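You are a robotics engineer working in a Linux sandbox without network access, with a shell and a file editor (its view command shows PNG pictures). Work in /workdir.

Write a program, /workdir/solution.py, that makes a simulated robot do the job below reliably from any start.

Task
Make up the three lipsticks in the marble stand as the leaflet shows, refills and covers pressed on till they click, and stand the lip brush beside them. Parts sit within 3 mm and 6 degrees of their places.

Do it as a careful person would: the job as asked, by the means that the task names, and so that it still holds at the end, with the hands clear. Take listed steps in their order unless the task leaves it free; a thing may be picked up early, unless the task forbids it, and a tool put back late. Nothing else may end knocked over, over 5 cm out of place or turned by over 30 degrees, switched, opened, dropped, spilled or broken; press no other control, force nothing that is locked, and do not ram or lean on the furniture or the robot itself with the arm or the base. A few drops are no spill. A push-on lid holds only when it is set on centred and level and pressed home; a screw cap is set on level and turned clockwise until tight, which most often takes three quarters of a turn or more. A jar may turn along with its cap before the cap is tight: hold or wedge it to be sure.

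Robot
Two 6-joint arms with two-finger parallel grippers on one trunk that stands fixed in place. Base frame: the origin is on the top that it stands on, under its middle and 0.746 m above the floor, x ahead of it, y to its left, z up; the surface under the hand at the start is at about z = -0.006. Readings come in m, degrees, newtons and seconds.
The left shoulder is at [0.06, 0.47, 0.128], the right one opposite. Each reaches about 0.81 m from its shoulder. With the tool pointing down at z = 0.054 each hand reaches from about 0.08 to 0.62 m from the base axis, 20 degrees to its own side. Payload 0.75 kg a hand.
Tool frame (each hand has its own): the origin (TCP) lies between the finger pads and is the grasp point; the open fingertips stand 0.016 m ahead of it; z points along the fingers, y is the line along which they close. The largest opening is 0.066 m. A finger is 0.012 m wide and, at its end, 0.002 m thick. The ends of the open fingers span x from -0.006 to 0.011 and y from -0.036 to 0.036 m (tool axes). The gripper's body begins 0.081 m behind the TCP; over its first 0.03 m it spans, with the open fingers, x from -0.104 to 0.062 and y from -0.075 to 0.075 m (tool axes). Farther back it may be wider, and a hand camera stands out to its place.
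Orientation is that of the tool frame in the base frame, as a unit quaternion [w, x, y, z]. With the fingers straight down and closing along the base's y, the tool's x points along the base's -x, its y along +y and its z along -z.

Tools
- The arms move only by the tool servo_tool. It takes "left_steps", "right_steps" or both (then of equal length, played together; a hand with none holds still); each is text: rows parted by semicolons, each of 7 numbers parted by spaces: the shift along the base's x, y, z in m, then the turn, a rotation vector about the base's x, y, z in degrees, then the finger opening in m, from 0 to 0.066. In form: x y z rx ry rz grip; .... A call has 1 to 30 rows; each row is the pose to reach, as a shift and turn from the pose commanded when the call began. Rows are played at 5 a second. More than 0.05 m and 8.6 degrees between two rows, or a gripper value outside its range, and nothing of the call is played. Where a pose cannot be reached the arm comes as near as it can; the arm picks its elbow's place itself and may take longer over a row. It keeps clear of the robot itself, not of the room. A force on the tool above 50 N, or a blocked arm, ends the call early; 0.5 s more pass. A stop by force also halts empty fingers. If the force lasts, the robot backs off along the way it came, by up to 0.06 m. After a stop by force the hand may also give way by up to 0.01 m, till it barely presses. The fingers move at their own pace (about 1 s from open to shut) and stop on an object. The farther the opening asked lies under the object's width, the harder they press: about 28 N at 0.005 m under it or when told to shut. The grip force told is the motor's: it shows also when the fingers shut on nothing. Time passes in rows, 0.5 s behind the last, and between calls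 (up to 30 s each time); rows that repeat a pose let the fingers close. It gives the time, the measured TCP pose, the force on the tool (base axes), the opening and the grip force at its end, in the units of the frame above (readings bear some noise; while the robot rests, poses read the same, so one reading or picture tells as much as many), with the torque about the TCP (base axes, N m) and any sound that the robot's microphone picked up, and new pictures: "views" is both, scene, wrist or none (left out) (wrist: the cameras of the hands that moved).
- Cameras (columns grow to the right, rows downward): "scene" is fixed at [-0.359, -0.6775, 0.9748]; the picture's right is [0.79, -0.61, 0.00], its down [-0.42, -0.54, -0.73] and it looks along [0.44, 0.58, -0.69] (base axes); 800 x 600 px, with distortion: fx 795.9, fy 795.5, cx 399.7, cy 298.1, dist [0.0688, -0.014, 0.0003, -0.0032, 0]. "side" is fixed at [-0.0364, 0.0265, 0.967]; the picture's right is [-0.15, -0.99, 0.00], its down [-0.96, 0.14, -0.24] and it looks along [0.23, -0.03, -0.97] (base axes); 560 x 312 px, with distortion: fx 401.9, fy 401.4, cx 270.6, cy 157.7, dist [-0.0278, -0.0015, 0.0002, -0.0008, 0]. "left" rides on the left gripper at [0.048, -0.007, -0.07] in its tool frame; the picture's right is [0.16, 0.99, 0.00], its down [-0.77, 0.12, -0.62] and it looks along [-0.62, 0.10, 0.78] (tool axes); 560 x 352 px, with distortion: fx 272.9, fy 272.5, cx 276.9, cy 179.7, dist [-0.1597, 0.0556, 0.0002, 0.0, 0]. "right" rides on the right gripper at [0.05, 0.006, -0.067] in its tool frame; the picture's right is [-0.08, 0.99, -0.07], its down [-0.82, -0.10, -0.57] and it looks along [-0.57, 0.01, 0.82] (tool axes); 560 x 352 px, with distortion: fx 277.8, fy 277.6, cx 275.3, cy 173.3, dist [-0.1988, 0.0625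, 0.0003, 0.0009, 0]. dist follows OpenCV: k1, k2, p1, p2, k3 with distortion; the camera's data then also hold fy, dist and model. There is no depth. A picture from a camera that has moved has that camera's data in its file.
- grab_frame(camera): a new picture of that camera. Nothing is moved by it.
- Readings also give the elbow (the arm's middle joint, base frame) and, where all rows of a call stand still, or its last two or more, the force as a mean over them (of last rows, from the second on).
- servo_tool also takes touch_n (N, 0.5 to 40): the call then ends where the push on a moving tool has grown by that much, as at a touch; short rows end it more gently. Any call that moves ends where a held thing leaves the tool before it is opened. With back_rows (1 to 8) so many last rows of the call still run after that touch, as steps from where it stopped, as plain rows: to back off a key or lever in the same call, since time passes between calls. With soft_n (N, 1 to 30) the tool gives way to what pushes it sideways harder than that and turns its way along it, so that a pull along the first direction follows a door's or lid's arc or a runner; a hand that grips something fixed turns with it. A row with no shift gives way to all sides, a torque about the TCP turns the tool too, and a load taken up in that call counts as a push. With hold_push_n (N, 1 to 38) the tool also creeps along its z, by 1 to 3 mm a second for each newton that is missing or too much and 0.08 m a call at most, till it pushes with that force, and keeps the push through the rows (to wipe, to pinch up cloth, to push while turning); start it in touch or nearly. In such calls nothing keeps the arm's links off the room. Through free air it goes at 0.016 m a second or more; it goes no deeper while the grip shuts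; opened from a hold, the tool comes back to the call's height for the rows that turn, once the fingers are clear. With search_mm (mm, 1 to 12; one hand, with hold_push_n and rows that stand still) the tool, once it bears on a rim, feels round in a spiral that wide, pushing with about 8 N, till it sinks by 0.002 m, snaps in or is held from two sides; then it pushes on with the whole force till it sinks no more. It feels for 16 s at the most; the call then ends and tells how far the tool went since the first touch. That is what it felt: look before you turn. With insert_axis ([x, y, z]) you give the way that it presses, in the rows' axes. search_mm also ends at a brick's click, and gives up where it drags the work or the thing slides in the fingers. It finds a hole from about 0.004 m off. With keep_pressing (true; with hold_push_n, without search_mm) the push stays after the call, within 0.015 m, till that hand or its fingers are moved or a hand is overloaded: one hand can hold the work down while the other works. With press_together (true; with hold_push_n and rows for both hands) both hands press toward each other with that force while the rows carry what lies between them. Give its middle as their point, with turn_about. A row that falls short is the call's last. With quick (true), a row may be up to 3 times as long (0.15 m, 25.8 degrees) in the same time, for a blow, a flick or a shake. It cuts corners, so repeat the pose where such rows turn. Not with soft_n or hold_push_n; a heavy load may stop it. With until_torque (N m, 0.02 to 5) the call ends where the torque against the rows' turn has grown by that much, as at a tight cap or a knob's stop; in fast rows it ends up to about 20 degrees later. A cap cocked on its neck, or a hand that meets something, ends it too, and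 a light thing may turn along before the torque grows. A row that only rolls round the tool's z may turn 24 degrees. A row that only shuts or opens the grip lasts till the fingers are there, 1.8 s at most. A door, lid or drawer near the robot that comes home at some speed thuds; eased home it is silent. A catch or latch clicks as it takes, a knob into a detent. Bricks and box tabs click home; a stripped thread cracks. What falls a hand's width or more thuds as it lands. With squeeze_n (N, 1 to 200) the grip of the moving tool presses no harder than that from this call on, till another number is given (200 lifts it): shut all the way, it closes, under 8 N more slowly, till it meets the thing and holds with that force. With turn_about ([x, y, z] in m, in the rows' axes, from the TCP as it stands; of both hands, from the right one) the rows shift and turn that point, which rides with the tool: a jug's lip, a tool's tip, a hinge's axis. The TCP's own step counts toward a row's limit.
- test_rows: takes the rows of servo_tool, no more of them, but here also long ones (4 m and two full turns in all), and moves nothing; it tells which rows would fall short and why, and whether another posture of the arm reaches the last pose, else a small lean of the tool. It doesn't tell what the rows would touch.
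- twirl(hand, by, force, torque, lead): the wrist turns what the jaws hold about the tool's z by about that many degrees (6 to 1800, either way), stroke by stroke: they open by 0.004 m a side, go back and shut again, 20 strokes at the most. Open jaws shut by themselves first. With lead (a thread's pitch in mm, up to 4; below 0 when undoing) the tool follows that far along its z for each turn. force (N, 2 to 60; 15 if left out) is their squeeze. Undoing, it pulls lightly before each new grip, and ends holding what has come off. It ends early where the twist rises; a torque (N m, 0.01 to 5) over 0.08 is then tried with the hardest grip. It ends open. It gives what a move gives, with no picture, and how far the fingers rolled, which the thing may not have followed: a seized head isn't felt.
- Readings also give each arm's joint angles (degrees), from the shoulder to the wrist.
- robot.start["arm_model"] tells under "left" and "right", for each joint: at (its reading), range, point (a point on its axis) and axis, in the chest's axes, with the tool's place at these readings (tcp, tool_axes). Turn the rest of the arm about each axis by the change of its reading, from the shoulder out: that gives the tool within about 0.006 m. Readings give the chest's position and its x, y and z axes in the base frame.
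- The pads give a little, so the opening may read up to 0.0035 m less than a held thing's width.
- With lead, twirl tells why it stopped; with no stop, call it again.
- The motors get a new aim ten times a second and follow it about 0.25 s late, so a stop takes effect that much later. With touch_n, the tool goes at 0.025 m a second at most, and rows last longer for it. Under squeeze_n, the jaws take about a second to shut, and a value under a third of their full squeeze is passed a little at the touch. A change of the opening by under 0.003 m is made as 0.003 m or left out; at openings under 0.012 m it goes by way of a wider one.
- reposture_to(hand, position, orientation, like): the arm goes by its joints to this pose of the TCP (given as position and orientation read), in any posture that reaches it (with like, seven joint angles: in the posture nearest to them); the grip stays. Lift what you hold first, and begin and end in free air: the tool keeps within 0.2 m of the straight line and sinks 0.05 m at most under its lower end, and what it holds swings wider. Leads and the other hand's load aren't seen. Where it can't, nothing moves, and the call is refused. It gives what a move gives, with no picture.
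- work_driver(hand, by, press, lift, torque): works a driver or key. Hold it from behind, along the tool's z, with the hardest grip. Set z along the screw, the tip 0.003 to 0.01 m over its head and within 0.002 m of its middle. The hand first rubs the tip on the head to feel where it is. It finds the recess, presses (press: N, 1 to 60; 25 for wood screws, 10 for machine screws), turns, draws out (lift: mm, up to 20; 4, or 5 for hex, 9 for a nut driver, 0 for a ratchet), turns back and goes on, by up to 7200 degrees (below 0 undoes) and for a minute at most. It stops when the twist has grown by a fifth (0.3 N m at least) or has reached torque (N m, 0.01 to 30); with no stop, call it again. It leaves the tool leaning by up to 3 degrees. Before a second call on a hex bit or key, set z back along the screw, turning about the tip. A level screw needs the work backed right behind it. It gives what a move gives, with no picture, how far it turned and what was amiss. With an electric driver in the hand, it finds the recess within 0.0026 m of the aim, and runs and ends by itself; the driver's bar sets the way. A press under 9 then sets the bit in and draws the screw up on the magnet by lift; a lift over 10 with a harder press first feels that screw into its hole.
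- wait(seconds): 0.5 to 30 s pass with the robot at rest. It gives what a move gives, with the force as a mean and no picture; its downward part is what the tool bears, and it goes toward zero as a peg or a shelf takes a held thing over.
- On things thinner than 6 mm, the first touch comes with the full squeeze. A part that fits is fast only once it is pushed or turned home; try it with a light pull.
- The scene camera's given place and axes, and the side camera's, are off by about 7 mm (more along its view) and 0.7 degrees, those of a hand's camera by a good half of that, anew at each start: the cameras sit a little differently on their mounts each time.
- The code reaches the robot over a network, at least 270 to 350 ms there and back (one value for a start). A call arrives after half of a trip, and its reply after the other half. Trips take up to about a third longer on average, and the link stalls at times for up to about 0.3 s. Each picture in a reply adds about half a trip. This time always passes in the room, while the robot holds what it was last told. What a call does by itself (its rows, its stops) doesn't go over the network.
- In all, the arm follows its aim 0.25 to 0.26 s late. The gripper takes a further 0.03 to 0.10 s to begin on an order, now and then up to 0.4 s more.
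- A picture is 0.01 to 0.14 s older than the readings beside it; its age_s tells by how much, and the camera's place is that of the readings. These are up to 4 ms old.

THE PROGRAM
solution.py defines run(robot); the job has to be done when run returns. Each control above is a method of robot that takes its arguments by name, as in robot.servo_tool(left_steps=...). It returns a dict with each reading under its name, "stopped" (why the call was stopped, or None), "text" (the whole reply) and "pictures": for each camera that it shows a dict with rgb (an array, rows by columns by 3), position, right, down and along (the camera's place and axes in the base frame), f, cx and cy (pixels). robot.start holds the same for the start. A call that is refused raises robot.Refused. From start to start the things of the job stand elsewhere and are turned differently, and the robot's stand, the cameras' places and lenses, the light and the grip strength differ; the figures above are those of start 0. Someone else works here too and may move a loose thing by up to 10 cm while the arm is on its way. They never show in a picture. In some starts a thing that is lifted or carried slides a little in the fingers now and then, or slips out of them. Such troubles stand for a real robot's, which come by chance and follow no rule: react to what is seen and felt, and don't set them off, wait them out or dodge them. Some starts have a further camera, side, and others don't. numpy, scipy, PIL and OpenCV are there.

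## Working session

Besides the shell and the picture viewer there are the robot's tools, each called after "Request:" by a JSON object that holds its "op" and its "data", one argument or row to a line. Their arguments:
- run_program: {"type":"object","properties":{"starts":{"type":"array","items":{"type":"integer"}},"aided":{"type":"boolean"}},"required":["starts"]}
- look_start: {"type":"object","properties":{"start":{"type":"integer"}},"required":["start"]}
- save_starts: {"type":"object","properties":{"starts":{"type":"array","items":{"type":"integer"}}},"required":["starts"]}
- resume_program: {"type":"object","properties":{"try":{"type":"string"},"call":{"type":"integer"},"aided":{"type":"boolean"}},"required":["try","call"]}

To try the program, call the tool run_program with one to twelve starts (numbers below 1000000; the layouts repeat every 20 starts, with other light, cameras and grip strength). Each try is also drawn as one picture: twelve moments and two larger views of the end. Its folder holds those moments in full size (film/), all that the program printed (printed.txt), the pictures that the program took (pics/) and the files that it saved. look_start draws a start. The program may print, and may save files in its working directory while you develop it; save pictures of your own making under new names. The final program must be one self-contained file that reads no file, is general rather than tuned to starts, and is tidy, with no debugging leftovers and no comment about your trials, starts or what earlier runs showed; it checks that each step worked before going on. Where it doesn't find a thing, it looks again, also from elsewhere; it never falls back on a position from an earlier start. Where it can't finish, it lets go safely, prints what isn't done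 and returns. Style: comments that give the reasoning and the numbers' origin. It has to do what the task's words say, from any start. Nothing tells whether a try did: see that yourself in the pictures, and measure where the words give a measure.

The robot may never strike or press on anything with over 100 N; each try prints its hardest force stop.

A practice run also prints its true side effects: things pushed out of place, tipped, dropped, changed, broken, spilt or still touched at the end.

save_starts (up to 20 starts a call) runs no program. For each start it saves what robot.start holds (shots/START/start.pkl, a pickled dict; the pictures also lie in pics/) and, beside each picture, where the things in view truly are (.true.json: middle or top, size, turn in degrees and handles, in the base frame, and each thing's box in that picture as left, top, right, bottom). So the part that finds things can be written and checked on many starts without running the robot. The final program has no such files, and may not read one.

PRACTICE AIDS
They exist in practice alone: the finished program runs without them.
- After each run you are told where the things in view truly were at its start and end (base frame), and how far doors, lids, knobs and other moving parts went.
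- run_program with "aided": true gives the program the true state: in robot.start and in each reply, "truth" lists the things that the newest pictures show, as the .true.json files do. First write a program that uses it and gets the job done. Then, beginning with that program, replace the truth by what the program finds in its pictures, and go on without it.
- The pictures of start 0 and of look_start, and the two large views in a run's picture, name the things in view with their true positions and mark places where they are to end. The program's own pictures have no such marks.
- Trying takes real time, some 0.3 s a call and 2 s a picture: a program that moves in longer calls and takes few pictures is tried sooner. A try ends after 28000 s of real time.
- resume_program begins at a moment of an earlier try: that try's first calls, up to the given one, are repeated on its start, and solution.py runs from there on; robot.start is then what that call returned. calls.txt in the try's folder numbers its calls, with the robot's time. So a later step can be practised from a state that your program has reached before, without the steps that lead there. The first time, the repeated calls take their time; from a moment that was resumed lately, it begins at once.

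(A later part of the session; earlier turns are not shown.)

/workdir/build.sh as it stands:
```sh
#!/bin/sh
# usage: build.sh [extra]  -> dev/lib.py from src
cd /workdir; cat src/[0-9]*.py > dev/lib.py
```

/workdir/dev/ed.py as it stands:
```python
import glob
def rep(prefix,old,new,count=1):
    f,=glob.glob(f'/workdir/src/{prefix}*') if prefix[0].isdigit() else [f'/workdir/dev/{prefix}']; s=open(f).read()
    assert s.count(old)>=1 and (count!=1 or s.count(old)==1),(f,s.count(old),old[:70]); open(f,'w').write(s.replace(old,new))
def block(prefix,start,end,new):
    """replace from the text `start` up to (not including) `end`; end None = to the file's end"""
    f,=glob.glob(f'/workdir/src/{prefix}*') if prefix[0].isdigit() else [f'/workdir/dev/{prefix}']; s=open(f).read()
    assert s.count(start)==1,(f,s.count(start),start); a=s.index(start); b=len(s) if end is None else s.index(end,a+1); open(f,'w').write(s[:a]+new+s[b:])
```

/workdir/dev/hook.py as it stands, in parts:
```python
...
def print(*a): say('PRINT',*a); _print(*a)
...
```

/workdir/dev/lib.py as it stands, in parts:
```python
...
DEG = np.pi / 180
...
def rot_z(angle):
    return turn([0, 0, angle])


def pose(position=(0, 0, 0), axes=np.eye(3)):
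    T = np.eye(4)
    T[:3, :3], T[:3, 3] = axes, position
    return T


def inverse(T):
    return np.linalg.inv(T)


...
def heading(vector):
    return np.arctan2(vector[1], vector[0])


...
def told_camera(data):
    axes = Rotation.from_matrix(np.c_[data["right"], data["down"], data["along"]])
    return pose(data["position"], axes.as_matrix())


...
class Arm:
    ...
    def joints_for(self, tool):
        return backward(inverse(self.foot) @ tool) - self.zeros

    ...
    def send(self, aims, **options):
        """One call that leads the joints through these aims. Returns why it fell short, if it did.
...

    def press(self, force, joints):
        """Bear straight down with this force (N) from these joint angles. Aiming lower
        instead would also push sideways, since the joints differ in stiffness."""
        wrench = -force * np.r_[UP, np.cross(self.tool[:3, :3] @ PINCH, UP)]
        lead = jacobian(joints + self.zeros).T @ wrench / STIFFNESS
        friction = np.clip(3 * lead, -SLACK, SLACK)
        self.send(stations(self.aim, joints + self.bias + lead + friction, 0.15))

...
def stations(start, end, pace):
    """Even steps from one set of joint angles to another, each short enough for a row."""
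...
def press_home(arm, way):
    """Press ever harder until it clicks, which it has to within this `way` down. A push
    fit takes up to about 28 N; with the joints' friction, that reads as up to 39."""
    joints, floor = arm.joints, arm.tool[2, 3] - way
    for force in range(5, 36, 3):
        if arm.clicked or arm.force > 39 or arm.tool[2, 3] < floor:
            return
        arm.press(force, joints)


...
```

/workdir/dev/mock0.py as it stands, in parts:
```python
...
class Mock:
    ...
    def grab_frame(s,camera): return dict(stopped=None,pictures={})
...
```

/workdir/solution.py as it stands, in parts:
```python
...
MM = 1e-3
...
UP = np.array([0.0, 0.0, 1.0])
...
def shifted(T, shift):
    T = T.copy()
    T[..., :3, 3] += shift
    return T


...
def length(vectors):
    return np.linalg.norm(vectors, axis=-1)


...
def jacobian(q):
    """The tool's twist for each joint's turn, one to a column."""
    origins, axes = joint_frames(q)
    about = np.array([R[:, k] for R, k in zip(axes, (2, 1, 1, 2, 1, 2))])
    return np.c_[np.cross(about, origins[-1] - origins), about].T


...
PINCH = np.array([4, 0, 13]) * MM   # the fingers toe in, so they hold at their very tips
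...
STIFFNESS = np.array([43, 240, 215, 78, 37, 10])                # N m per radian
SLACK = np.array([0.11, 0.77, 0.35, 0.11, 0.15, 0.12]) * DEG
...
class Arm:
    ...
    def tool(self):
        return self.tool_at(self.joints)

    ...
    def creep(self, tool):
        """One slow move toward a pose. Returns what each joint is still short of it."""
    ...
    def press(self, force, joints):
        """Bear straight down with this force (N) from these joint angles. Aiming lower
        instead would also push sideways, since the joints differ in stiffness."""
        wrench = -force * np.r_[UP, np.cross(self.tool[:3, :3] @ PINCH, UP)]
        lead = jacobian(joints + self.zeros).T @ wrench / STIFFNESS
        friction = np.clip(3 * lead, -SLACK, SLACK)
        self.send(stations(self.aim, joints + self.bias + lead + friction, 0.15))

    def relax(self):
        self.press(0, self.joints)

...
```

View /workdir/v/a.png

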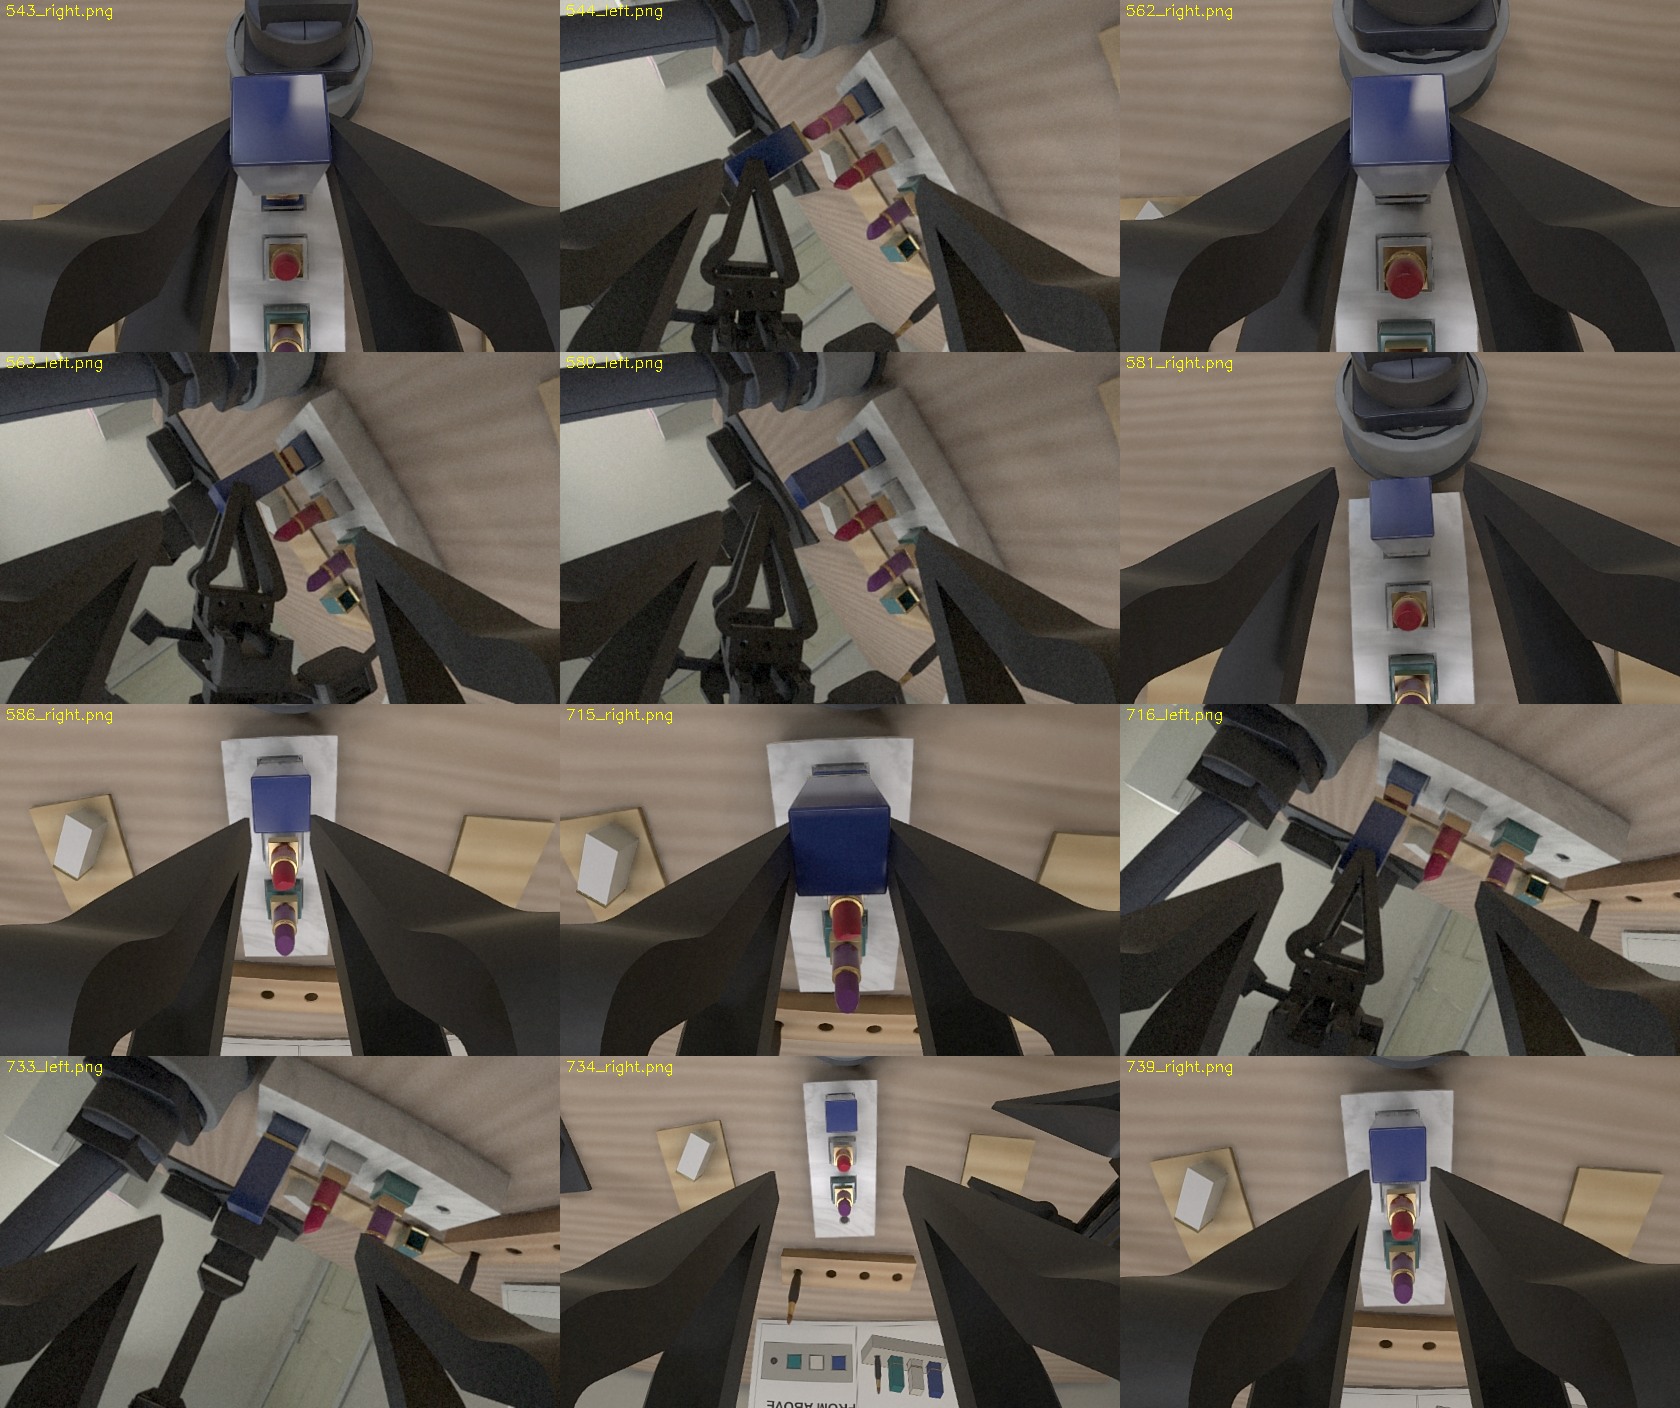

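```bash
cd /workdir; cp solution.py /tmp/final_020.py; cp solution.py dev/final_020.py; cat mk.sh; cat > dev/exp_press.py <<'E'

np.set_printoptions(suppress=True,linewidth=200,precision=2)
def run(robot):
    def show(r,tag):
        tr=[(t['name'][9:],np.round(np.array(t['centre'])*1e3,1).tolist(),t['tilt'],t['yaw']) for t in r.get('truth') or [] if t['name'].endswith(('cover','case','refill')) and abs(t['centre'][0]-.094)<.01]
        print(tag,np.array(r['right_position'])*1e3,r['right_force'],'%.0f'%length(np.array(r['right_force'])),r['right_finger_gap'],r.get('heard'),r.get('stopped'),tr)
    show(robot.start,'start'); print(robot.start['right_joint angles'])
    for s in ('left','right'):
        g=robot.grab_frame(camera=s); robot.start['pictures'][s]=g['pictures'][s]
    show(g,'g')
    class R:
        start=robot.start; Refused=robot.Refused
        def servo_tool(s,**k):
            r=robot.servo_tool(views='wrist',**k); show(r,'p'); return r
    arm=Arm(R(),'right'); q=arm.joints
    def lead(force):
        wrench = -force * np.r_[UP, np.cross(arm.tool[:3, :3] @ PINCH, UP)]
        l = jacobian(q).T @ wrench / STIFFNESS
        return l+np.clip(3*l,-SLACK,SLACK)
    arm.aim=q+arm.bias+lead(29)
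    for f in range(29,50,3):
        arm.press(f,q)
        if arm.clicked: break
    arm.relax()
    for k in range(2): arm.creep(shifted(arm.tool,6*MM*UP))
    arm.creep(shifted(arm.tool,-5*MM*UP))
E
./mk.sh dev/exp_press.py
```

```text
#!/bin/sh
# usage: mk.sh [dev files...] -> solution.py
cd /workdir; ./build.sh; cat dev/lib.py "$@" > solution.py; python -c "import solution"
```

Request:
{"op": "resume_program", "data": {
  "try": "020_start140",
  "call": 544,
  "aided": true
}}

```text
start 140: the program crashed; ended at 1238 s after 2 calls; force stops 0; side effects: lip cover blue is still touched; picture: runs/021_start140/film.png
truly, at the start (base frame, m): marble lipstick stand middle [0.157, -0.012, 0.009], turned 0.0 degrees; lipstick case middle [0.15, 0.177, 0.019], turned 163.0 degrees; lipstick case middle [0.349, 0.148, 0.019], turned 79.0 degrees; lipstick case middle [0.249, 0.149, 0.019], turned 122.0 degrees; lip brush middle [0.302, -0.077, 0.052], turned -180.0 degrees; lipstick refill middle [0.36, -0.011, 0.001], turned -104.0 degrees; lipstick cover middle [0.188, -0.122, 0.009], turned 92.0 degrees; lipstick refill middle [0.307, -0.032, 0.026], turned 13.0 degrees; lipstick cover middle [0.134, -0.177, 0.012], turned 123.0 degrees; lipstick refill middle [0.318, 0.057, 0.026], turned 50.0 degrees; lipstick cover middle [0.265, -0.153, 0.012], turned 96.0 degrees; refill rack middle [0.31, -0.01, 0.004], turned -97.0 degrees; lipstick leaflet middle [0.515, 0.045, 0.126], turned -93.0 degrees; case board middle [0.246, 0.17, -0.003], turned -94.0 degrees; cover board middle [0.214, -0.185, -0.003], turned -88.0 degrees
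truly, at the end (base frame, m): marble lipstick stand middle [0.156, -0.011, 0.009], turned -1.0 degrees; lipstick case middle [0.095, -0.01, 0.027], turned -91.0 degrees; lipstick case middle [0.138, -0.01, 0.028], turned -1.0 degrees; lipstick case middle [0.181, -0.011, 0.028], turned -91.0 degrees; lip brush middle [0.302, -0.077, 0.052], turned -180.0 degrees; lipstick refill middle [0.095, -0.01, 0.058], turned 45.0 degrees; lipstick cover middle [0.098, -0.009, 0.066], turned -1.0 degrees; lipstick refill middle [0.138, -0.01, 0.058], turned 104.0 degrees; lipstick cover middle [0.134, -0.177, 0.012], turned 119.0 degrees; lipstick refill middle [0.181, -0.011, 0.058], turned -93.0 degrees; lipstick cover middle [0.265, -0.153, 0.012], turned 97.0 degrees; refill rack middle [0.309, -0.01, 0.004], turned -97.0 degrees; cover board middle [0.214, -0.185, -0.003], turned -88.0 degrees; case board middle [0.246, 0.17, -0.003], turned -94.0 degrees; lipstick leaflet middle [0.515, 0.045, 0.126], turned -93.0 degrees
start [105.9 -13.8 115. ] [1.1, -0.3, 39.9] 40 0.0 None None [('case', [95.0, -10.0, 27.0], 1, -91.0), ('refill', [95.0, -10.0, 58.0], 1, 45.0), ('cover', [98.0, -9.0, 66.0], 6, -1.0)]
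[78.2, 22.4, 0.0, 81.8, 14.3, 77.4, 75.7]
Traceback (most recent call last):
  File "solution.py", line 2254, in run
    show(g,'g')
    ~~~~^^^^^^^
  File "solution.py", line 2250, in show
    print(tag,np.array(r['right_position'])*1e3,r['right_force'],'%.0f'%length(np.array(r['right_force'])),r['right_finger_gap'],r.get('heard'),r.get('stopped'),tr)
                       ~^^^^^^^^^^^^^^^^^^
KeyError: 'right_position'
```

```bash
cd /workdir; cat runs/01[5-9]_*/say.txt | grep -c ' press True'; grep -H ' press False' runs/01[5-9]_*/say.txt | sed 's/runs.//; s/.say.txt//' | cut -c1-330; echo; grep -H ' press True' runs/01[5-9]_*/say.txt | awk '{n=gsub(/P\[/,"P[")} n>=6' | sed 's/runs.//; s/.say.txt//' | cut -c1-330 | head -40;  grep -H ' press True' runs/01[5-9]_*/say.txt | awk '{n=gsub(/P\[/,"P["); c[n]++} END{for(k in c) print k,c[k]}' | sort -n
```

```text
161
016_start10:[611 2117s]  press False gap 23.5 [0.5 1.0 1.4]F7 P[0.6 1.0 1.4]F9 P[0.5 1.0 1.3]F11 P[0.5 1.0 1.2]F15 P[0.1 1.4 -0.9]F17 P[0.1 0.7 -3.8]F18
016_start10:[689 2259s]  press False gap 23.7 [0.3 -1.0 1.9]F5 P[0.6 -1.3 1.3]F10 P[0.5 -1.6 1.2]F14 P[0.4 -1.8 1.1]F15 P[0.7 -1.8 0.3]F18 P[-0.4 -1.2 -3.5]F18
016_start10:[765 2400s]  press False gap 23.7 [0.3 -1.0 1.2]F9 P[0.4 -1.7 0.8]F12 P[0.4 -2.3 0.9]F17 P[0.5 -2.4 -2.0]F16 P[0.7 -1.9 -5.8]F18
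017_start34:[620 1382s]  press False gap 23.8 [1.2 1.0 1.2]F6 P[1.3 1.5 0.9]F12 P[2.2 2.7 0.8]F15 P[3.3 3.6 0.7]F19 P[3.7 4.6 -0.1]F21 P[4.1 4.7 -0.6]F22 P[5.2 3.8 -4.1]F23
017_start34:[752 1683s]  press False gap 23.8 [0.3 1.6 1.8]F8 P[0.3 1.4 1.7]F10 P[0.2 1.3 1.5]F15 P[0.4 1.3 1.4]F19 P[0.4 1.2 1.3]F21 P[0.3 0.6 1.4]F21 P[0.1 -0.2 0.1]F24 P[-0.1 -1.3 -3.5]F24
019_start1:[818 1963s]  press False gap 12.4 [0.0 0.0 0.0]F4 P[0.1 0.2 -0.6]F8 P[0.1 0.2 -0.7]F12 P[0.2 0.3 -0.8]F18 P[0.2 0.4 -0.9]F21 P[0.2 0.5 -0.9]F25 P[0.3 0.7 -1.0]F23 P[-0.0 0.6 -1.1]F34 P[-0.1 0.5 -1.2]F40
019_start1:[845 2015s]  press False gap 12.4 [0.0 0.0 0.0]F4 P[0.2 -0.2 -0.7]F14 P[0.1 -0.4 -0.7]F16 P[0.1 -0.4 -0.7]F17 P[0.1 -0.5 -0.7]F19 P[0.1 -0.5 -0.7]F22 P[0.0 -0.5 -0.8]F26 P[-0.1 -0.6 -0.8]F28 P[-0.1 -0.7 -0.8]F33 P[-0.1 -0.7 -0.8]F37 P[-0.1 -0.7 -0.8]F38 P[-0.1 -0.7 -0.9]F43
019_start22:[769 1811s]  press False gap 11.7 [0.0 0.0 0.0]F7 P[-0.4 -0.5 -1.3]F9 P[-0.1 -0.7 -2.2]F12 P[-0.1 -0.8 -2.3]F15 P[-0.1 -0.8 -2.3]F19 P[-0.1 -0.8 -2.3]F19 P[0.0 -0.9 -2.3]F27 P[0.0 -1.0 -2.3]F30 P[0.0 -1.0 -2.3]F31 P[0.0 -1.0 -2.3]F34 P[0.0 -1.1 -2.3]F36 P[0.0 -1.0 -2.4]F45
019_start22:[791 1844s]  press False gap 12.1 [0.0 0.0 0.0]F9 P[-0.3 -0.4 -2.6]F6 P[-0.3 -0.5 -2.6]F12 P[-0.3 -0.6 -2.7]F16 P[-0.4 -0.8 -2.7]F18 P[-0.4 -0.9 -2.8]F21 P[-0.3 -1.2 -2.7]F24 P[-0.2 -1.3 -2.7]F31 P[-0.2 -1.4 -2.8]F38 P[-0.2 -1.5 -2.8]F37 P[-0.2 -1.5 -2.7]F39 P[-0.2 -1.5 -2.7]F41
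019_start6:[793 1887s]  press False gap 11.3 [0.0 0.0 0.0]F8 P[-0.2 0.3 -0.8]F8 P[-0.1 0.7 -2.7]F11 P[-0.1 0.7 -2.8]F16 P[-0.1 0.7 -2.8]F18 P[-0.1 0.6 -2.9]F21 P[-0.1 0.6 -3.0]F24 P[-0.1 0.5 -3.0]F30 P[-0.1 0.6 -3.1]F33 P[-0.2 0.8 -3.1]F35 P[-0.2 0.8 -3.1]F42
019_start9:[818 1923s]  press False gap 11.8 [0.0 0.0 0.0]F5 P[0.0 -0.0 -0.1]F12 P[0.0 -0.1 -0.2]F18 P[0.0 -0.3 -0.2]F18 P[0.0 -0.4 -0.1]F20 P[0.0 -0.5 -0.1]F22 P[-0.1 -0.9 -0.2]F28 P[0.0 -1.0 -0.2]F30 P[0.0 -1.1 -0.2]F32 P[0.0 -1.2 -0.2]F32 P[0.0 -1.2 -0.2]F34 P[-0.1 -1.2 -0.3]F40
019_start9:[842 1970s]  press False gap 0.0 [0.0 0.0 0.0]F6 P[-1.1 -0.3 -0.5]F10 P[-1.9 -0.8 -0.7]F15 P[-2.2 -1.0 -0.8]F16 P[-3.4 -1.0 -1.0]F18 P[-4.6 -1.5 -1.3]F21 P[-5.1 -1.7 -1.4]F23 P[-5.2 -1.7 -1.5]F26 P[-5.4 -2.0 -1.5]F31 P[-5.7 -2.5 -1.9]F39
019_start9:[865 2014s]  press False gap 0.0 [0.0 0.0 0.0]F10 P[-0.1 -0.1 -0.0]F11 P[-0.2 -0.4 -0.2]F14 P[-0.3 -0.5 -0.3]F20 P[-0.3 -0.6 -0.4]F25 P[-0.3 -0.6 -0.4]F29 P[-0.5 -0.8 -0.4]F31 P[-1.0 -1.2 -0.4]F33 P[-0.9 -1.1 -0.5]F35 P[-0.8 -1.1 -0.5]F41

016_start10:[633 2161s]  press True gap 0.6 [0.0 0.0 0.0]F10 P[0.0 0.0 -0.1]F13 P[-0.1 0.2 -0.3]F17 P[-0.5 0.8 -0.5]F19 P[-0.5 0.9 -0.6]F23 P[-0.5 0.7 -0.6]F25 P[-1.1 1.2 -1.5]F26
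016_start10:[716 2314s]  press True gap 0.0 [0.0 0.0 0.0]F2 P[-0.1 0.0 -0.4]F12 P[-0.1 0.3 -0.5]F12 P[-0.5 0.7 -0.5]F15 P[-0.4 0.5 -0.5]F19 P[-0.5 0.9 -0.7]F20 P[-0.2 0.6 -2.0]F26
016_start10:[788 2443s]  press True gap 0.0 [0.0 0.0 0.0]F10 P[-0.5 0.8 0.1]F13 P[-0.5 0.8 0.0]F15 P[-0.7 0.6 -0.1]F18 P[-0.7 0.6 -0.2]F20 P[-0.6 0.5 -0.4]F25 P[-0.9 1.2 -1.2]F27
017_start26:[427 1004s]  press True gap 12.9 [-0.2 -1.1 1.5]F12 P[-0.2 -1.2 1.5]F14 P[-0.3 -1.1 1.4]F15 P[-0.4 -0.7 1.3]F16 P[-0.5 -0.4 0.9]F24 P[-0.6 -0.4 0.9]F25 P[-0.4 -0.3 -0.2]F24
017_start26:[472 1088s]  press True gap 12.9 [0.4 -1.3 1.9]F12 P[0.4 -1.3 1.9]F13 P[0.4 -1.2 1.8]F16 P[0.4 -1.2 1.8]F16 P[0.3 -1.0 1.6]F22 P[0.2 -0.8 1.6]F22 P[0.4 -0.3 0.4]F29
017_start34:[777 1723s]  press True gap 0.0 [0.0 0.0 0.0]F4 P[-0.2 -0.9 -0.4]F10 P[-0.1 -0.5 -0.5]F15 P[-0.2 -1.2 -0.6]F15 P[-0.1 -0.9 -0.8]F23 P[-0.2 -1.1 -0.8]F25 P[-0.4 -1.2 -0.8]F25 P[-1.0 -1.9 -1.8]F24
017_start38:[821 1995s]  press True gap 22.6 [0.6 0.9 1.8]F3 P[0.9 1.6 1.3]F8 P[0.9 2.1 1.3]F12 P[1.0 2.4 1.3]F18 P[1.0 2.8 1.3]F20 P[1.2 3.6 1.1]F22 P[1.2 3.6 1.1]F26 P[1.6 3.5 0.1]F29
017_start38:[907 2159s]  press True gap 22.6 [-0.3 0.2 1.5]F1 P[-0.2 0.6 1.1]F12 P[-0.3 0.7 0.8]F15 P[-0.4 0.8 0.7]F17 P[-0.4 0.7 0.6]F19 P[-0.4 0.8 0.4]F22 P[0.0 0.4 -0.2]F26
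017_start38:[977 2280s]  press True gap 22.6 [-0.0 -0.2 2.3]F2 P[0.2 1.5 2.1]F10 P[0.0 2.2 2.1]F15 P[-0.2 2.0 2.1]F15 P[-0.1 2.3 1.9]F21 P[-0.3 2.4 1.9]F22 P[0.6 3.1 0.5]F25
018_start25:[450 1107s]  press True gap 12.6 [0.4 1.8 1.3]F10 P[0.4 1.8 1.2]F13 P[0.4 1.7 1.2]F13 P[0.5 1.9 1.1]F18 P[0.4 1.6 1.1]F19 P[0.3 1.5 1.1]F22 P[0.3 1.1 0.3]F23
018_start25:[607 1430s]  press True gap 21.6 [0.5 -0.1 1.4]F0 P[0.7 0.1 0.9]F12 P[0.9 0.3 0.8]F15 P[0.9 0.6 0.8]F18 P[1.2 0.8 0.8]F20 P[1.5 1.9 0.6]F23 P[1.6 1.5 -0.3]F26
018_start25:[725 1652s]  press True gap 21.6 [0.2 -0.4 1.7]F2 P[0.2 -0.3 1.3]F10 P[0.2 -0.1 1.1]F14 P[0.2 -0.2 1.0]F16 P[0.2 -0.1 0.9]F18 P[0.2 -0.0 0.8]F22 P[0.2 0.0 0.7]F25 P[0.7 0.3 0.0]F33
018_start27:[524 1232s]  press True gap 13.7 [0.0 1.0 1.2]F3 P[0.1 1.2 1.0]F9 P[0.1 1.3 0.9]F15 P[0.2 1.2 0.9]F18 P[0.2 1.2 1.0]F19 P[0.2 1.2 0.7]F24 P[0.2 1.1 0.9]F26 P[0.1 0.6 0.2]F31
018_start33:[800 1836s]  press True gap 23.9 [0.2 1.2 1.9]F6 P[0.3 1.4 1.7]F11 P[0.1 1.3 1.6]F16 P[-0.3 0.8 1.6]F14 P[-0.3 0.2 1.5]F17 P[-0.4 0.1 1.5]F21 P[-0.4 0.1 1.4]F23 P[-0.3 0.1 0.4]F26
018_start33:[904 2031s]  press True gap 23.9 [0.8 -0.5 1.6]F4 P[0.8 -0.4 1.2]F8 P[0.7 -0.5 1.0]F14 P[0.7 -0.4 1.0]F15 P[0.6 -0.6 0.8]F19 P[0.6 -0.5 0.7]F21 P[0.5 -0.6 0.6]F24 P[0.3 -0.5 0.0]F32
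018_start35:[1767 4288s]  press True gap 12.6 [0.4 -0.3 1.7]F5 P[0.5 -0.5 1.4]F12 P[0.6 -0.6 1.3]F13 P[0.5 -0.7 1.0]F20 P[0.4 -1.1 0.9]F25 P[0.3 -1.4 0.9]F26 P[-0.2 -1.7 -0.0]F30
018_start35:[1815 4374s]  press True gap 12.6 [0.0 -1.2 1.4]F8 P[0.1 -1.2 1.3]F9 P[0.1 -1.2 1.1]F15 P[0.2 -1.3 1.1]F18 P[0.2 -1.3 1.0]F21 P[0.2 -1.2 0.9]F22 P[0.2 -0.9 -0.2]F32
019_start1:[868 2063s]  press True gap 0.0 [0.0 0.0 0.0]F6 P[-0.3 0.4 -0.2]F15 P[-0.4 0.7 -0.5]F16 P[-0.4 0.8 -0.5]F17 P[-1.6 2.0 -0.5]F18 P[-1.7 2.1 -0.9]F25 P[-1.8 1.6 -1.6]F27
019_start13:[644 1468s]  press True gap 23.9 [-0.1 1.1 1.6]F3 P[0.0 1.4 1.3]F11 P[0.0 1.4 1.1]F14 P[0.3 1.8 0.9]F19 P[0.8 2.0 0.9]F22 P[1.3 2.6 0.1]F26 P[1.4 2.2 -2.2]F26
019_start13:[697 1569s]  press True gap 23.9 [0.5 0.9 1.5]F5 P[0.4 1.2 1.4]F12 P[0.3 1.5 1.3]F16 P[0.6 2.3 1.4]F19 P[1.3 2.8 0.7]F23 P[1.2 2.8 0.7]F24 P[1.3 2.4 -0.6]F27
019_start17:[730 1741s]  press True gap 24.6 [-0.2 1.1 1.3]F8 P[-0.2 1.0 1.0]F15 P[-0.2 1.3 0.9]F19 P[-0.4 2.0 0.9]F22 P[-0.4 2.0 0.9]F24 P[-0.4 2.1 0.7]F26 P[-0.7 2.0 -0.2]F32
019_start17:[1096 2354s]  press True gap 24.6 [0.3 0.7 1.8]F7 P[-0.1 1.0 1.8]F10 P[-0.1 1.5 1.7]F17 P[-0.0 2.3 1.4]F21 P[0.2 2.4 1.3]F25 P[0.6 2.6 1.3]F28 P[0.6 2.7 0.2]F33
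019_start22:[808 1872s]  press True gap 0.0 [0.0 0.0 0.0]F11 P[-0.3 -0.5 -0.1]F10 P[-0.6 -0.6 -0.8]F15 P[-0.9 -0.8 -0.8]F19 P[-0.9 -0.8 -0.9]F20 P[-1.1 -1.0 -1.2]F24 P[-1.8 -2.0 -1.7]F28
019_start22:[876 2000s]  press True gap 23.8 [-0.1 1.1 1.9]F4 P[0.2 1.8 1.6]F13 P[0.3 1.8 1.6]F15 P[0.3 1.9 1.5]F18 P[0.3 2.0 1.4]F22 P[0.4 2.0 1.4]F24 P[0.2 1.5 0.0]F28
019_start22:[1004 2299s]  press True gap 23.8 [0.3 0.7 1.2]F5 P[0.2 0.6 1.0]F10 P[0.2 0.6 0.9]F14 P[0.3 0.6 0.9]F19 P[0.4 0.7 0.7]F22 P[0.3 0.6 0.7]F24 P[0.1 0.5 -0.0]F25
019_start35:[406 972s]  press True gap 12.6 [0.5 -1.2 2.0]F6 P[0.4 -0.9 1.9]F8 P[0.3 -0.9 1.7]F12 P[0.3 -0.9 1.6]F16 P[0.3 -0.6 1.6]F19 P[0.3 -0.1 1.4]F23 P[0.1 0.1 1.4]F25 P[0.2 0.2 0.6]F25
019_start35:[593 1390s]  press True gap 10.7 [0.0 0.0 0.0]F11 P[-0.2 0.0 -0.0]F15 P[-0.3 0.0 -0.1]F15 P[-0.7 0.8 -0.0]F18 P[-1.1 1.3 -0.1]F19 P[-1.1 1.3 -0.2]F26 P[-1.1 1.2 -0.3]F26 P[-1.2 1.3 -0.4]F29 P[-0.7 1.3 -1.3]F30
019_start6:[473 1192s]  press True gap 13.0 [0.6 -1.4 1.8]F7 P[0.5 -1.5 1.6]F11 P[0.5 -1.3 1.5]F14 P[0.4 -1.1 1.5]F16 P[0.4 -1.0 1.3]F20 P[0.4 -0.8 1.0]F24 P[0.3 -0.3 0.4]F23
019_start9:[992 2293s]  press True gap 23.2 [0.3 -0.4 1.4]F2 P[0.3 -0.1 0.9]F11 P[0.4 -0.5 0.9]F14 P[0.3 -0.7 0.9]F15 P[0.3 -0.8 0.8]F19 P[0.2 -1.0 0.6]F22 P[0.3 -1.1 0.4]F24 P[0.3 -1.3 0.3]F28 P[0.3 -1.6 0.2]F27 P[0.4 -2.1 -0.7]F34
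0 12
1 43
2 28
3 23
4 11
5 15
6 20
7 7
8 1
9 1
```

```bash
cd /workdir; cat > dev/exp_base.py <<'E'

np.set_printoptions(suppress=True,linewidth=200,precision=1)
def setup(robot,side='right',x=.094):
    def show(r,tag):
        tr=['%s %s t%s'%(t['name'][9:],np.round(np.array(t['centre'])*1e3,1),t['tilt']) for t in r.get('truth') or [] if t['name'].endswith(('cover','case','refill')) and abs(t['centre'][0]-x)<.01]
        print(tag,np.array(r[side+'_position'])*1e3,r[side+'_force'],r[side+'_finger_gap'],r.get('heard') or '',r.get('stopped') or '',*tr)
    show(robot.start,'start')
    s=side; m=robot.start['arm_model'][s]; q=robot.start[s+'_orientation']
    now=pose(robot.start[s+'_position'],Rotation.from_quat([*q[1:],q[0]]).as_matrix())
    C=pose(np.round(robot.start['chest position'],3)+m['tcp'],Rotation.from_matrix(np.transpose(m['tool_axes'])).as_matrix())@inverse(now)@told_camera(robot.grab_frame(camera=s)['pictures'][s])
    robot.start['pictures'][s]=dict(position=C[:3,3],right=C[:3,0],down=C[:3,1],along=C[:3,2])
    class R:
        start=robot.start; Refused=robot.Refused; tag=''
        def servo_tool(s,**k):
            r=robot.servo_tool(views='wrist',**k); show(r,s.tag); return r
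    return Arm(R(),side)
def lead(arm,q,push):
    wrench = np.r_[push, np.cross(arm.tool[:3, :3] @ PINCH, push)]
    l = jacobian(q).T @ wrench / STIFFNESS
    return l+np.clip(3*l,-SLACK,SLACK)
def push(arm,q,f):
    arm.robot.tag=str(f); arm.send(stations(arm.aim,q+arm.bias+lead(arm,q,np.array(f,float)),.15))
E
cat > dev/exp_press.py <<'E'
def run(robot):
    arm=setup(robot); q=arm.joints; arm.opening,arm.squeeze=0,2
    goal=arm.joints_for(shifted(arm.tool,-3*MM*UP)); step=goal-q
    arm.aim=goal+arm.bias+SLACK*np.sign(step)*(abs(step)>.07*DEG)
    for f in range(5,30,6): push(arm,q,[0,0,-f])
    for l in (2,4,6):
        if not arm.clicked: push(arm,q,[-l,0,-29])
    for f in ([4,0,-29],[0,4,-29],[-4,0,-29],[0,-4,-29],[6,0,-29],[0,6,-29],[-6,0,-29],[0,-6,-29],[0,0,0]): push(arm,q,f)
E
./mk.sh dev/exp_base.py dev/exp_press.py; grep -n "PINCH =" -B2 -A2 src/*.py
```

```text
src/35_measures.py-85-                            [-80, -24, 24, 6, 26]])
src/35_measures.py-86-FINGER = np.concatenate([lattice(s[1:3], s[3:5], s[:1]) for s in FINGER_SECTIONS]) * MM
src/35_measures.py:87:PINCH = np.array([4, 0, 13]) * MM   # the fingers toe in, so they hold at their very tips
src/35_measures.py-88-
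src/35_measures.py-89-
```

Request:
{"op": "resume_program", "data": {
  "try": "020_start140",
  "call": 535,
  "aided": true
}}

```text
start 140: the program ran to its end; ended at 1254 s after 16 calls; force stops 0; side effects: none; picture: runs/022_start140/film.png
truly, at the start (base frame, m): marble lipstick stand middle [0.157, -0.012, 0.009], turned 0.0 degrees; lipstick case middle [0.15, 0.177, 0.019], turned 163.0 degrees; lipstick case middle [0.349, 0.148, 0.019], turned 79.0 degrees; lipstick case middle [0.249, 0.149, 0.019], turned 122.0 degrees; lip brush middle [0.302, -0.077, 0.052], turned -180.0 degrees; lipstick refill middle [0.36, -0.011, 0.001], turned -104.0 degrees; lipstick cover middle [0.188, -0.122, 0.009], turned 92.0 degrees; lipstick refill middle [0.307, -0.032, 0.026], turned 13.0 degrees; lipstick cover middle [0.134, -0.177, 0.012], turned 123.0 degrees; lipstick refill middle [0.318, 0.057, 0.026], turned 50.0 degrees; lipstick cover middle [0.265, -0.153, 0.012], turned 96.0 degrees; refill rack middle [0.31, -0.01, 0.004], turned -97.0 degrees; lipstick leaflet middle [0.515, 0.045, 0.126], turned -93.0 degrees; case board middle [0.246, 0.17, -0.003], turned -94.0 degrees; cover board middle [0.214, -0.185, -0.003], turned -88.0 degrees
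truly, at the end (base frame, m): marble lipstick stand middle [0.156, -0.011, 0.009], turned -1.0 degrees; lipstick case middle [0.095, -0.01, 0.028], turned -91.0 degrees; lipstick case middle [0.138, -0.01, 0.028], turned -1.0 degrees; lipstick case middle [0.181, -0.011, 0.028], turned -91.0 degrees; lip brush middle [0.302, -0.077, 0.052], turned -180.0 degrees; lipstick refill middle [0.095, -0.01, 0.058], turned 44.0 degrees; lipstick cover middle [0.095, -0.01, 0.065], turned -1.0 degrees; lipstick refill middle [0.138, -0.01, 0.058], turned 104.0 degrees; lipstick cover middle [0.134, -0.177, 0.012], turned 119.0 degrees; lipstick refill middle [0.181, -0.011, 0.058], turned -93.0 degrees; lipstick cover middle [0.265, -0.153, 0.012], turned 97.0 degrees; refill rack middle [0.309, -0.01, 0.004], turned -97.0 degrees; cover board middle [0.214, -0.185, -0.003], turned -88.0 degrees; case board middle [0.246, 0.17, -0.003], turned -94.0 degrees; lipstick leaflet middle [0.515, 0.045, 0.126], turned -93.0 degrees
start [102.7 -12.8 116.6] [0.4, 1.7, 8.3] 0.0   case [ 96. -10.  28.] t1 refill [96. -9. 58.] t1 cover [96. -9. 66.] t2
[0, 0, -5] [103.6 -14.4 116.3] [0.0, -0.6, 9.6] 0.0   case [ 96. -10.  28.] t0 refill [ 96. -10.  58.] t0 cover [ 97. -10.  66.] t2
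[0, 0, -11] [106.4 -14.5 115.5] [1.1, 3.6, 17.9] 0.0   case [ 96. -10.  28.] t0 refill [ 96. -10.  58.] t1 cover [ 98. -10.  66.] t6
[0, 0, -17] [106.7 -14.5 115.3] [0.0, 0.4, 22.2] 0.0   case [ 96. -10.  28.] t1 refill [ 96. -10.  58.] t1 cover [ 98. -10.  66.] t6
[0, 0, -23] [106.7 -14.8 115.1] [0.3, -1.3, 28.2] 0.0   case [ 96. -10.  27.] t1 refill [ 96. -10.  58.] t1 cover [ 98. -10.  66.] t7
[0, 0, -29] [107.1 -14.6 115.1] [-0.6, 1.2, 34.5] 0.0   case [ 96. -10.  27.] t1 refill [ 96. -10.  58.] t1 cover [ 99. -10.  66.] t7
[-2, 0, -29] [101.9 -14.9 114.8] [3.5, 1.2, 36.5] 0.0 snap  case [ 95. -10.  27.] t0 refill [ 95. -10.  58.] t0 cover [ 96. -10.  65.] t1
[4, 0, -29] [112.5 -15.  114.5] [-4.4, 0.9, 36.5] 0.0   case [ 97. -10.  29.] t8 refill [101. -11.  59.] t8 cover [103. -11.  66.] t9
[0, 4, -29] [109.8 -13.  114.6] [1.5, -4.8, 42.6] 0.0   case [ 96. -10.  28.] t6 refill [100.  -9.  59.] t6 cover [101.  -9.  66.] t8
[-4, 0, -29] [ 99.9 -14.1 114.8] [5.0, 0.9, 42.9] 0.0   case [ 95. -10.  27.] t0 refill [94. -9. 58.] t0 cover [94. -9. 65.] t1
[0, -4, -29] [101.7 -17.1 114.6] [0.8, 9.2, 41.7] 0.0   case [ 95. -11.  28.] t2 refill [ 95. -12.  58.] t2 cover [ 96. -12.  65.] t2
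[6, 0, -29] [114.2 -15.2 114.4] [-6.0, -0.4, 33.9] 0.0   case [ 97. -11.  29.] t10 refill [102. -11.  59.] t10 cover [104. -11.  66.] t10
[0, 6, -29] [113.9 -10.8 114.7] [1.8, -8.6, 31.9] 0.0   case [97. -9. 29.] t8 refill [100.  -8.  59.] t8 cover [101.  -7.  66.] t8
[-6, 0, -29] [102.4 -16.1 115.1] [7.8, 2.1, 38.3] 0.0   case [ 94. -10.  27.] t1 refill [ 94. -11.  58.] t1 cover [ 94. -11.  65.] t1
[0, -6, -29] [105.4 -20.6 114.8] [-0.1, 5.7, 38.6] 0.0   case [ 95. -11.  28.] t4 refill [ 95. -14.  59.] t4 cover [ 96. -14.  65.] t5
[0, 0, 0] [105.6 -16.2 116. ] [-0.6, -2.0, -0.7] 0.0   case [ 95. -10.  28.] t1 refill [ 95. -11.  59.] t1 cover [ 96. -11.  65.] t1
```

```bash
cd /workdir; grep -n "def unit" -A4 src/10*; grep -n "def heading" -A4 src/10*; grep -n "def rot_z" -A4 src/10*; cd dev; python3 - <<'E'
from ed import *
rep('60','''    def press(self, force, joints):
        """Bear straight down with this force (N) from these joint angles. Aiming lower
        instead would also push sideways, since the joints differ in stiffness."""
        wrench = -force * np.r_[UP, np.cross(self.tool[:3, :3] @ PINCH, UP)]
''','''    def press(self, force, joints, direction=-UP):
        """Bear down with this force (N) from these joint angles. Aiming lower instead
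        would push in quite another direction, since the joints differ in stiffness."""
        wrench = force * np.r_[direction, np.cross(self.tool[:3, :3] @ PINCH, direction)]
''')
rep('85','''    joints, floor = arm.joints, arm.tool[2, 3] - way
    for force in range(5, 36, 3):
        if arm.clicked or arm.force > 39 or arm.tool[2, 3] < floor:
            return
        arm.press(force, joints)
''','''    joints, start, force = arm.joints, arm.tool[:3, 3], 2

    def resists():
        return not arm.clicked and arm.tool[2, 3] > start[2] - way

    while resists() and force < 35 and arm.force < 39:
        force += 3
        arm.press(force, joints)
    # The arm is so soft sideways that a part can cock under it by 6 degrees, and then it won't
    # click. A push that slants as much rocks it through upright: first back the way it went.
    back = heading(start - arm.tool[:3, 3])
    for turn in (0, 180, 90, 270):
        if resists():
            arm.press(force, joints, rot_z(back + turn * DEG) @ [np.tan(6 * DEG), 0, -1])
''')
E
cd ..; cat > dev/exp_press.py <<'E'
def run(robot):
    arm=setup(robot); q=arm.joints; arm.opening=0
    if arm.gap<.005: arm.squeeze=2
    goal=arm.joints_for(shifted(arm.tool,-3*MM*UP)); step=goal-q
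    arm.aim=goal+arm.bias+SLACK*np.sign(step)*(abs(step)>.07*DEG)
    press_home(arm,6*MM if arm.gap<.005 else 4*MM); arm.relax()
E
./mk.sh dev/exp_base.py dev/exp_press.py
python3 - <<'E'
L=[l.split() for l in open('/workdir/runs/020_start140/calls.txt')]
t=[float(l[1]) for l in L]
i=500
while i<len(L)-6:
    if all(0.9<t[i+k+1]-t[i+k]<1.35 and L[i+k+1][3]=='servo_tool' for k in range(5)):
        j=i
        while 0.9<t[j+1]-t[j]<1.35: j+=1
        print(L[i][0],j-i,end='; '); i=j
    i+=1
E
```

```text
90:def unit(vectors):
91-    return vectors / np.maximum(length(vectors), 1e-12)[..., None]
92-
93-
94-def heading(vector):
94:def heading(vector):
95-    return np.arctan2(vector[1], vector[0])
96-
97-
98-def lean(T):
52:def rot_z(angle):
53-    return turn([0, 0, angle])
54-
55-
56-def pose(position=(0, 0, 0), axes=np.eye(3)):
513 7; 535 9; 662 6; 685 10; 837 6; 861 8; 987 7; 1011 11; 1135 7; 1158 10; 1311 7; 1336 10; 1470 7; 1494 11; 1626 7; 1649 8; 
```

Request:
{"op": "resume_program", "data": {
  "try": "020_start140",
  "call": 535,
  "aided": true
}}

```text
start 140: the program ran to its end; ended at 1244 s after 13 calls; force stops 0; side effects: none; picture: runs/023_start140/film.png
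truly, at the start (base frame, m): marble lipstick stand middle [0.157, -0.012, 0.009], turned 0.0 degrees; lipstick case middle [0.15, 0.177, 0.019], turned 163.0 degrees; lipstick case middle [0.349, 0.148, 0.019], turned 79.0 degrees; lipstick case middle [0.249, 0.149, 0.019], turned 122.0 degrees; lip brush middle [0.302, -0.077, 0.052], turned -180.0 degrees; lipstick refill middle [0.36, -0.011, 0.001], turned -104.0 degrees; lipstick cover middle [0.188, -0.122, 0.009], turned 92.0 degrees; lipstick refill middle [0.307, -0.032, 0.026], turned 13.0 degrees; lipstick cover middle [0.134, -0.177, 0.012], turned 123.0 degrees; lipstick refill middle [0.318, 0.057, 0.026], turned 50.0 degrees; lipstick cover middle [0.265, -0.153, 0.012], turned 96.0 degrees; refill rack middle [0.31, -0.01, 0.004], turned -97.0 degrees; lipstick leaflet middle [0.515, 0.045, 0.126], turned -93.0 degrees; case board middle [0.246, 0.17, -0.003], turned -94.0 degrees; cover board middle [0.214, -0.185, -0.003], turned -88.0 degrees
truly, at the end (base frame, m): marble lipstick stand middle [0.156, -0.011, 0.009], turned -1.0 degrees; lipstick case middle [0.095, -0.01, 0.028], turned -91.0 degrees; lipstick case middle [0.138, -0.01, 0.028], turned -1.0 degrees; lipstick case middle [0.181, -0.011, 0.028], turned -91.0 degrees; lip brush middle [0.302, -0.077, 0.052], turned -180.0 degrees; lipstick cover middle [0.095, -0.01, 0.065], turned -1.0 degrees; lipstick refill middle [0.138, -0.01, 0.058], turned 104.0 degrees; lipstick cover middle [0.134, -0.177, 0.012], turned 119.0 degrees; lipstick refill middle [0.181, -0.011, 0.058], turned -93.0 degrees; lipstick cover middle [0.265, -0.153, 0.012], turned 97.0 degrees; refill rack middle [0.309, -0.01, 0.004], turned -97.0 degrees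; cover board middle [0.214, -0.185, -0.003], turned -88.0 degrees; case board middle [0.246, 0.17, -0.003], turned -94.0 degrees; lipstick leaflet middle [0.515, 0.045, 0.126], turned -93.0 degrees
start [102.7 -12.8 116.6] [0.4, 1.7, 8.3] 0.0   case [ 96. -10.  28.] t1 cover [96. -9. 66.] t2
 [103.6 -14.4 116.2] [0.2, -0.6, 10.8] 0.0   case [ 96. -10.  28.] t0 cover [ 97. -10.  66.] t3
 [106.3 -14.8 115.6] [-0.1, -0.6, 13.2] 0.0   case [ 96. -10.  28.] t0 cover [ 98. -10.  66.] t6
 [106.5 -14.5 115.5] [0.5, 1.7, 17.1] 0.0   case [ 96. -10.  28.] t1 cover [ 98. -10.  66.] t6
 [106.8 -14.4 115.4] [0.3, -1.9, 19.1] 0.0   case [ 96. -10.  28.] t1 cover [ 98. -10.  66.] t7
 [107.1 -14.3 115.4] [0.3, 1.9, 22.4] 0.0   case [ 96. -10.  28.] t1 cover [ 98. -10.  66.] t7
 [107.  -14.6 115.3] [0.1, -0.7, 23.4] 0.0   case [ 96. -10.  28.] t1 cover [ 98. -10.  66.] t7
 [107.1 -14.1 115.2] [1.3, 1.9, 30.7] 0.0   case [ 96. -10.  27.] t1 cover [ 98. -10.  66.] t7
 [107.  -14.4 115.2] [1.1, 2.0, 32.7] 0.0   case [ 96. -10.  27.] t1 cover [ 98. -10.  66.] t7
 [107.1 -14.2 115.1] [1.6, 1.8, 37.1] 0.0   case [ 96. -10.  27.] t1 cover [ 98. -10.  66.] t7
 [107.2 -13.9 115. ] [0.7, 2.4, 43.9] 0.0   case [ 96. -10.  27.] t1 cover [99. -9. 66.] t7
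 [100.8 -14.  114.7] [2.5, -0.2, 41.7] 0.0 snap  case [ 95. -10.  27.] t0 cover [ 95. -10.  65.] t1
 [100.8 -15.4 115.6] [-1.4, -1.1, 1.2] 0.0   case [ 95. -10.  28.] t1 cover [ 95. -10.  65.] t1
```

Request:
{"op": "resume_program", "data": {
  "try": "020_start140",
  "call": 513,
  "aided": true
}}

```text
start 140: the simulator could not run this start; take another
```

Request:
{"op": "resume_program", "data": {
  "try": "020_start140",
  "call": 685,
  "aided": true
}}

```text
start 140: the program ran to its end; ended at 1590 s after 12 calls; force stops 0; side effects: lip cover blue is still touched; picture: runs/025_start140/film.png
truly, at the start (base frame, m): marble lipstick stand middle [0.157, -0.012, 0.009], turned 0.0 degrees; lipstick case middle [0.15, 0.177, 0.019], turned 163.0 degrees; lipstick case middle [0.349, 0.148, 0.019], turned 79.0 degrees; lipstick case middle [0.249, 0.149, 0.019], turned 122.0 degrees; lip brush middle [0.302, -0.077, 0.052], turned -180.0 degrees; lipstick refill middle [0.36, -0.011, 0.001], turned -104.0 degrees; lipstick cover middle [0.188, -0.122, 0.009], turned 92.0 degrees; lipstick refill middle [0.307, -0.032, 0.026], turned 13.0 degrees; lipstick cover middle [0.134, -0.177, 0.012], turned 123.0 degrees; lipstick refill middle [0.318, 0.057, 0.026], turned 50.0 degrees; lipstick cover middle [0.265, -0.153, 0.012], turned 96.0 degrees; refill rack middle [0.31, -0.01, 0.004], turned -97.0 degrees; lipstick leaflet middle [0.515, 0.045, 0.126], turned -93.0 degrees; case board middle [0.246, 0.17, -0.003], turned -94.0 degrees; cover board middle [0.214, -0.185, -0.003], turned -88.0 degrees
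truly, at the end (base frame, m): marble lipstick stand middle [0.156, -0.011, 0.009], turned -1.0 degrees; lipstick case middle [0.095, -0.011, 0.028], turned -91.0 degrees; lipstick case middle [0.138, -0.01, 0.028], turned -1.0 degrees; lipstick case middle [0.181, -0.011, 0.028], turned -91.0 degrees; lip brush middle [0.302, -0.077, 0.052], turned -180.0 degrees; lipstick refill middle [0.095, -0.011, 0.058], turned 45.0 degrees; lipstick cover middle [0.095, -0.011, 0.065], turned -1.0 degrees; lipstick refill middle [0.138, -0.01, 0.058], turned 104.0 degrees; lipstick cover middle [0.134, -0.177, 0.012], turned 119.0 degrees; lipstick refill middle [0.181, -0.011, 0.058], turned -93.0 degrees; lipstick cover middle [0.265, -0.153, 0.012], turned 97.0 degrees; refill rack middle [0.309, -0.01, 0.004], turned -97.0 degrees; cover board middle [0.214, -0.185, -0.003], turned -88.0 degrees; case board middle [0.246, 0.17, -0.003], turned -94.0 degrees; lipstick leaflet middle [0.515, 0.045, 0.126], turned -93.0 degrees
start [102.6 -12.4 116.6] [0.7, 1.7, 8.6] 0.0   case [ 95. -10.  28.] t0 refill [ 95. -10.  58.] t0 cover [ 95. -10.  66.] t1
 [102.7 -12.5 116.4] [1.2, 0.7, 10.6] 0.0   case [ 95. -10.  28.] t0 refill [ 95. -10.  58.] t0 cover [ 95. -10.  66.] t1
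 [104.6 -13.8 116. ] [0.5, 0.4, 12.8] 0.0   case [ 95. -10.  28.] t0 refill [ 95. -11.  58.] t0 cover [ 96. -11.  66.] t3
 [106.7 -13.6 115.2] [1.4, 0.1, 17.5] 0.0   case [ 95. -10.  28.] t0 refill [ 95. -10.  58.] t0 cover [ 97. -10.  66.] t6
 [107.4 -13.8 115.1] [1.0, -1.1, 20.2] 0.0   case [ 95. -11.  28.] t1 refill [ 95. -11.  58.] t1 cover [ 97. -11.  66.] t6
 [107.5 -13.5 115. ] [1.9, 3.9, 26.3] 0.0   case [ 95. -11.  27.] t1 refill [ 95. -11.  58.] t1 cover [ 97. -11.  66.] t7
 [107.5 -13.5 114.9] [0.1, 0.8, 26.7] 0.0   case [ 95. -11.  27.] t1 refill [ 95. -11.  58.] t1 cover [ 98. -11.  66.] t7
 [107.5 -13.5 114.8] [1.0, 2.7, 31.1] 0.0   case [ 95. -11.  27.] t1 refill [ 95. -11.  58.] t1 cover [ 98. -11.  66.] t7
 [107.4 -13.8 114.8] [1.4, 1.4, 32.0] 0.0   case [ 95. -11.  27.] t1 refill [ 95. -11.  58.] t1 cover [ 97. -11.  66.] t7
 [107.5 -13.8 114.7] [1.8, 0.3, 39.1] 0.0   case [ 95. -11.  27.] t1 refill [ 95. -11.  58.] t1 cover [ 98. -11.  66.] t7
 [101.9 -13.7 114.6] [4.4, 0.7, 38.9] 0.0 snap  case [ 94. -11.  27.] t0 refill [ 94. -11.  58.] t0 cover [ 95. -11.  65.] t1
 [102.  -14.3 115.6] [0.8, 3.3, 4.0] 0.0   case [ 95. -11.  28.] t1 refill [ 95. -11.  58.] t1 cover [ 95. -11.  65.] t1
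```

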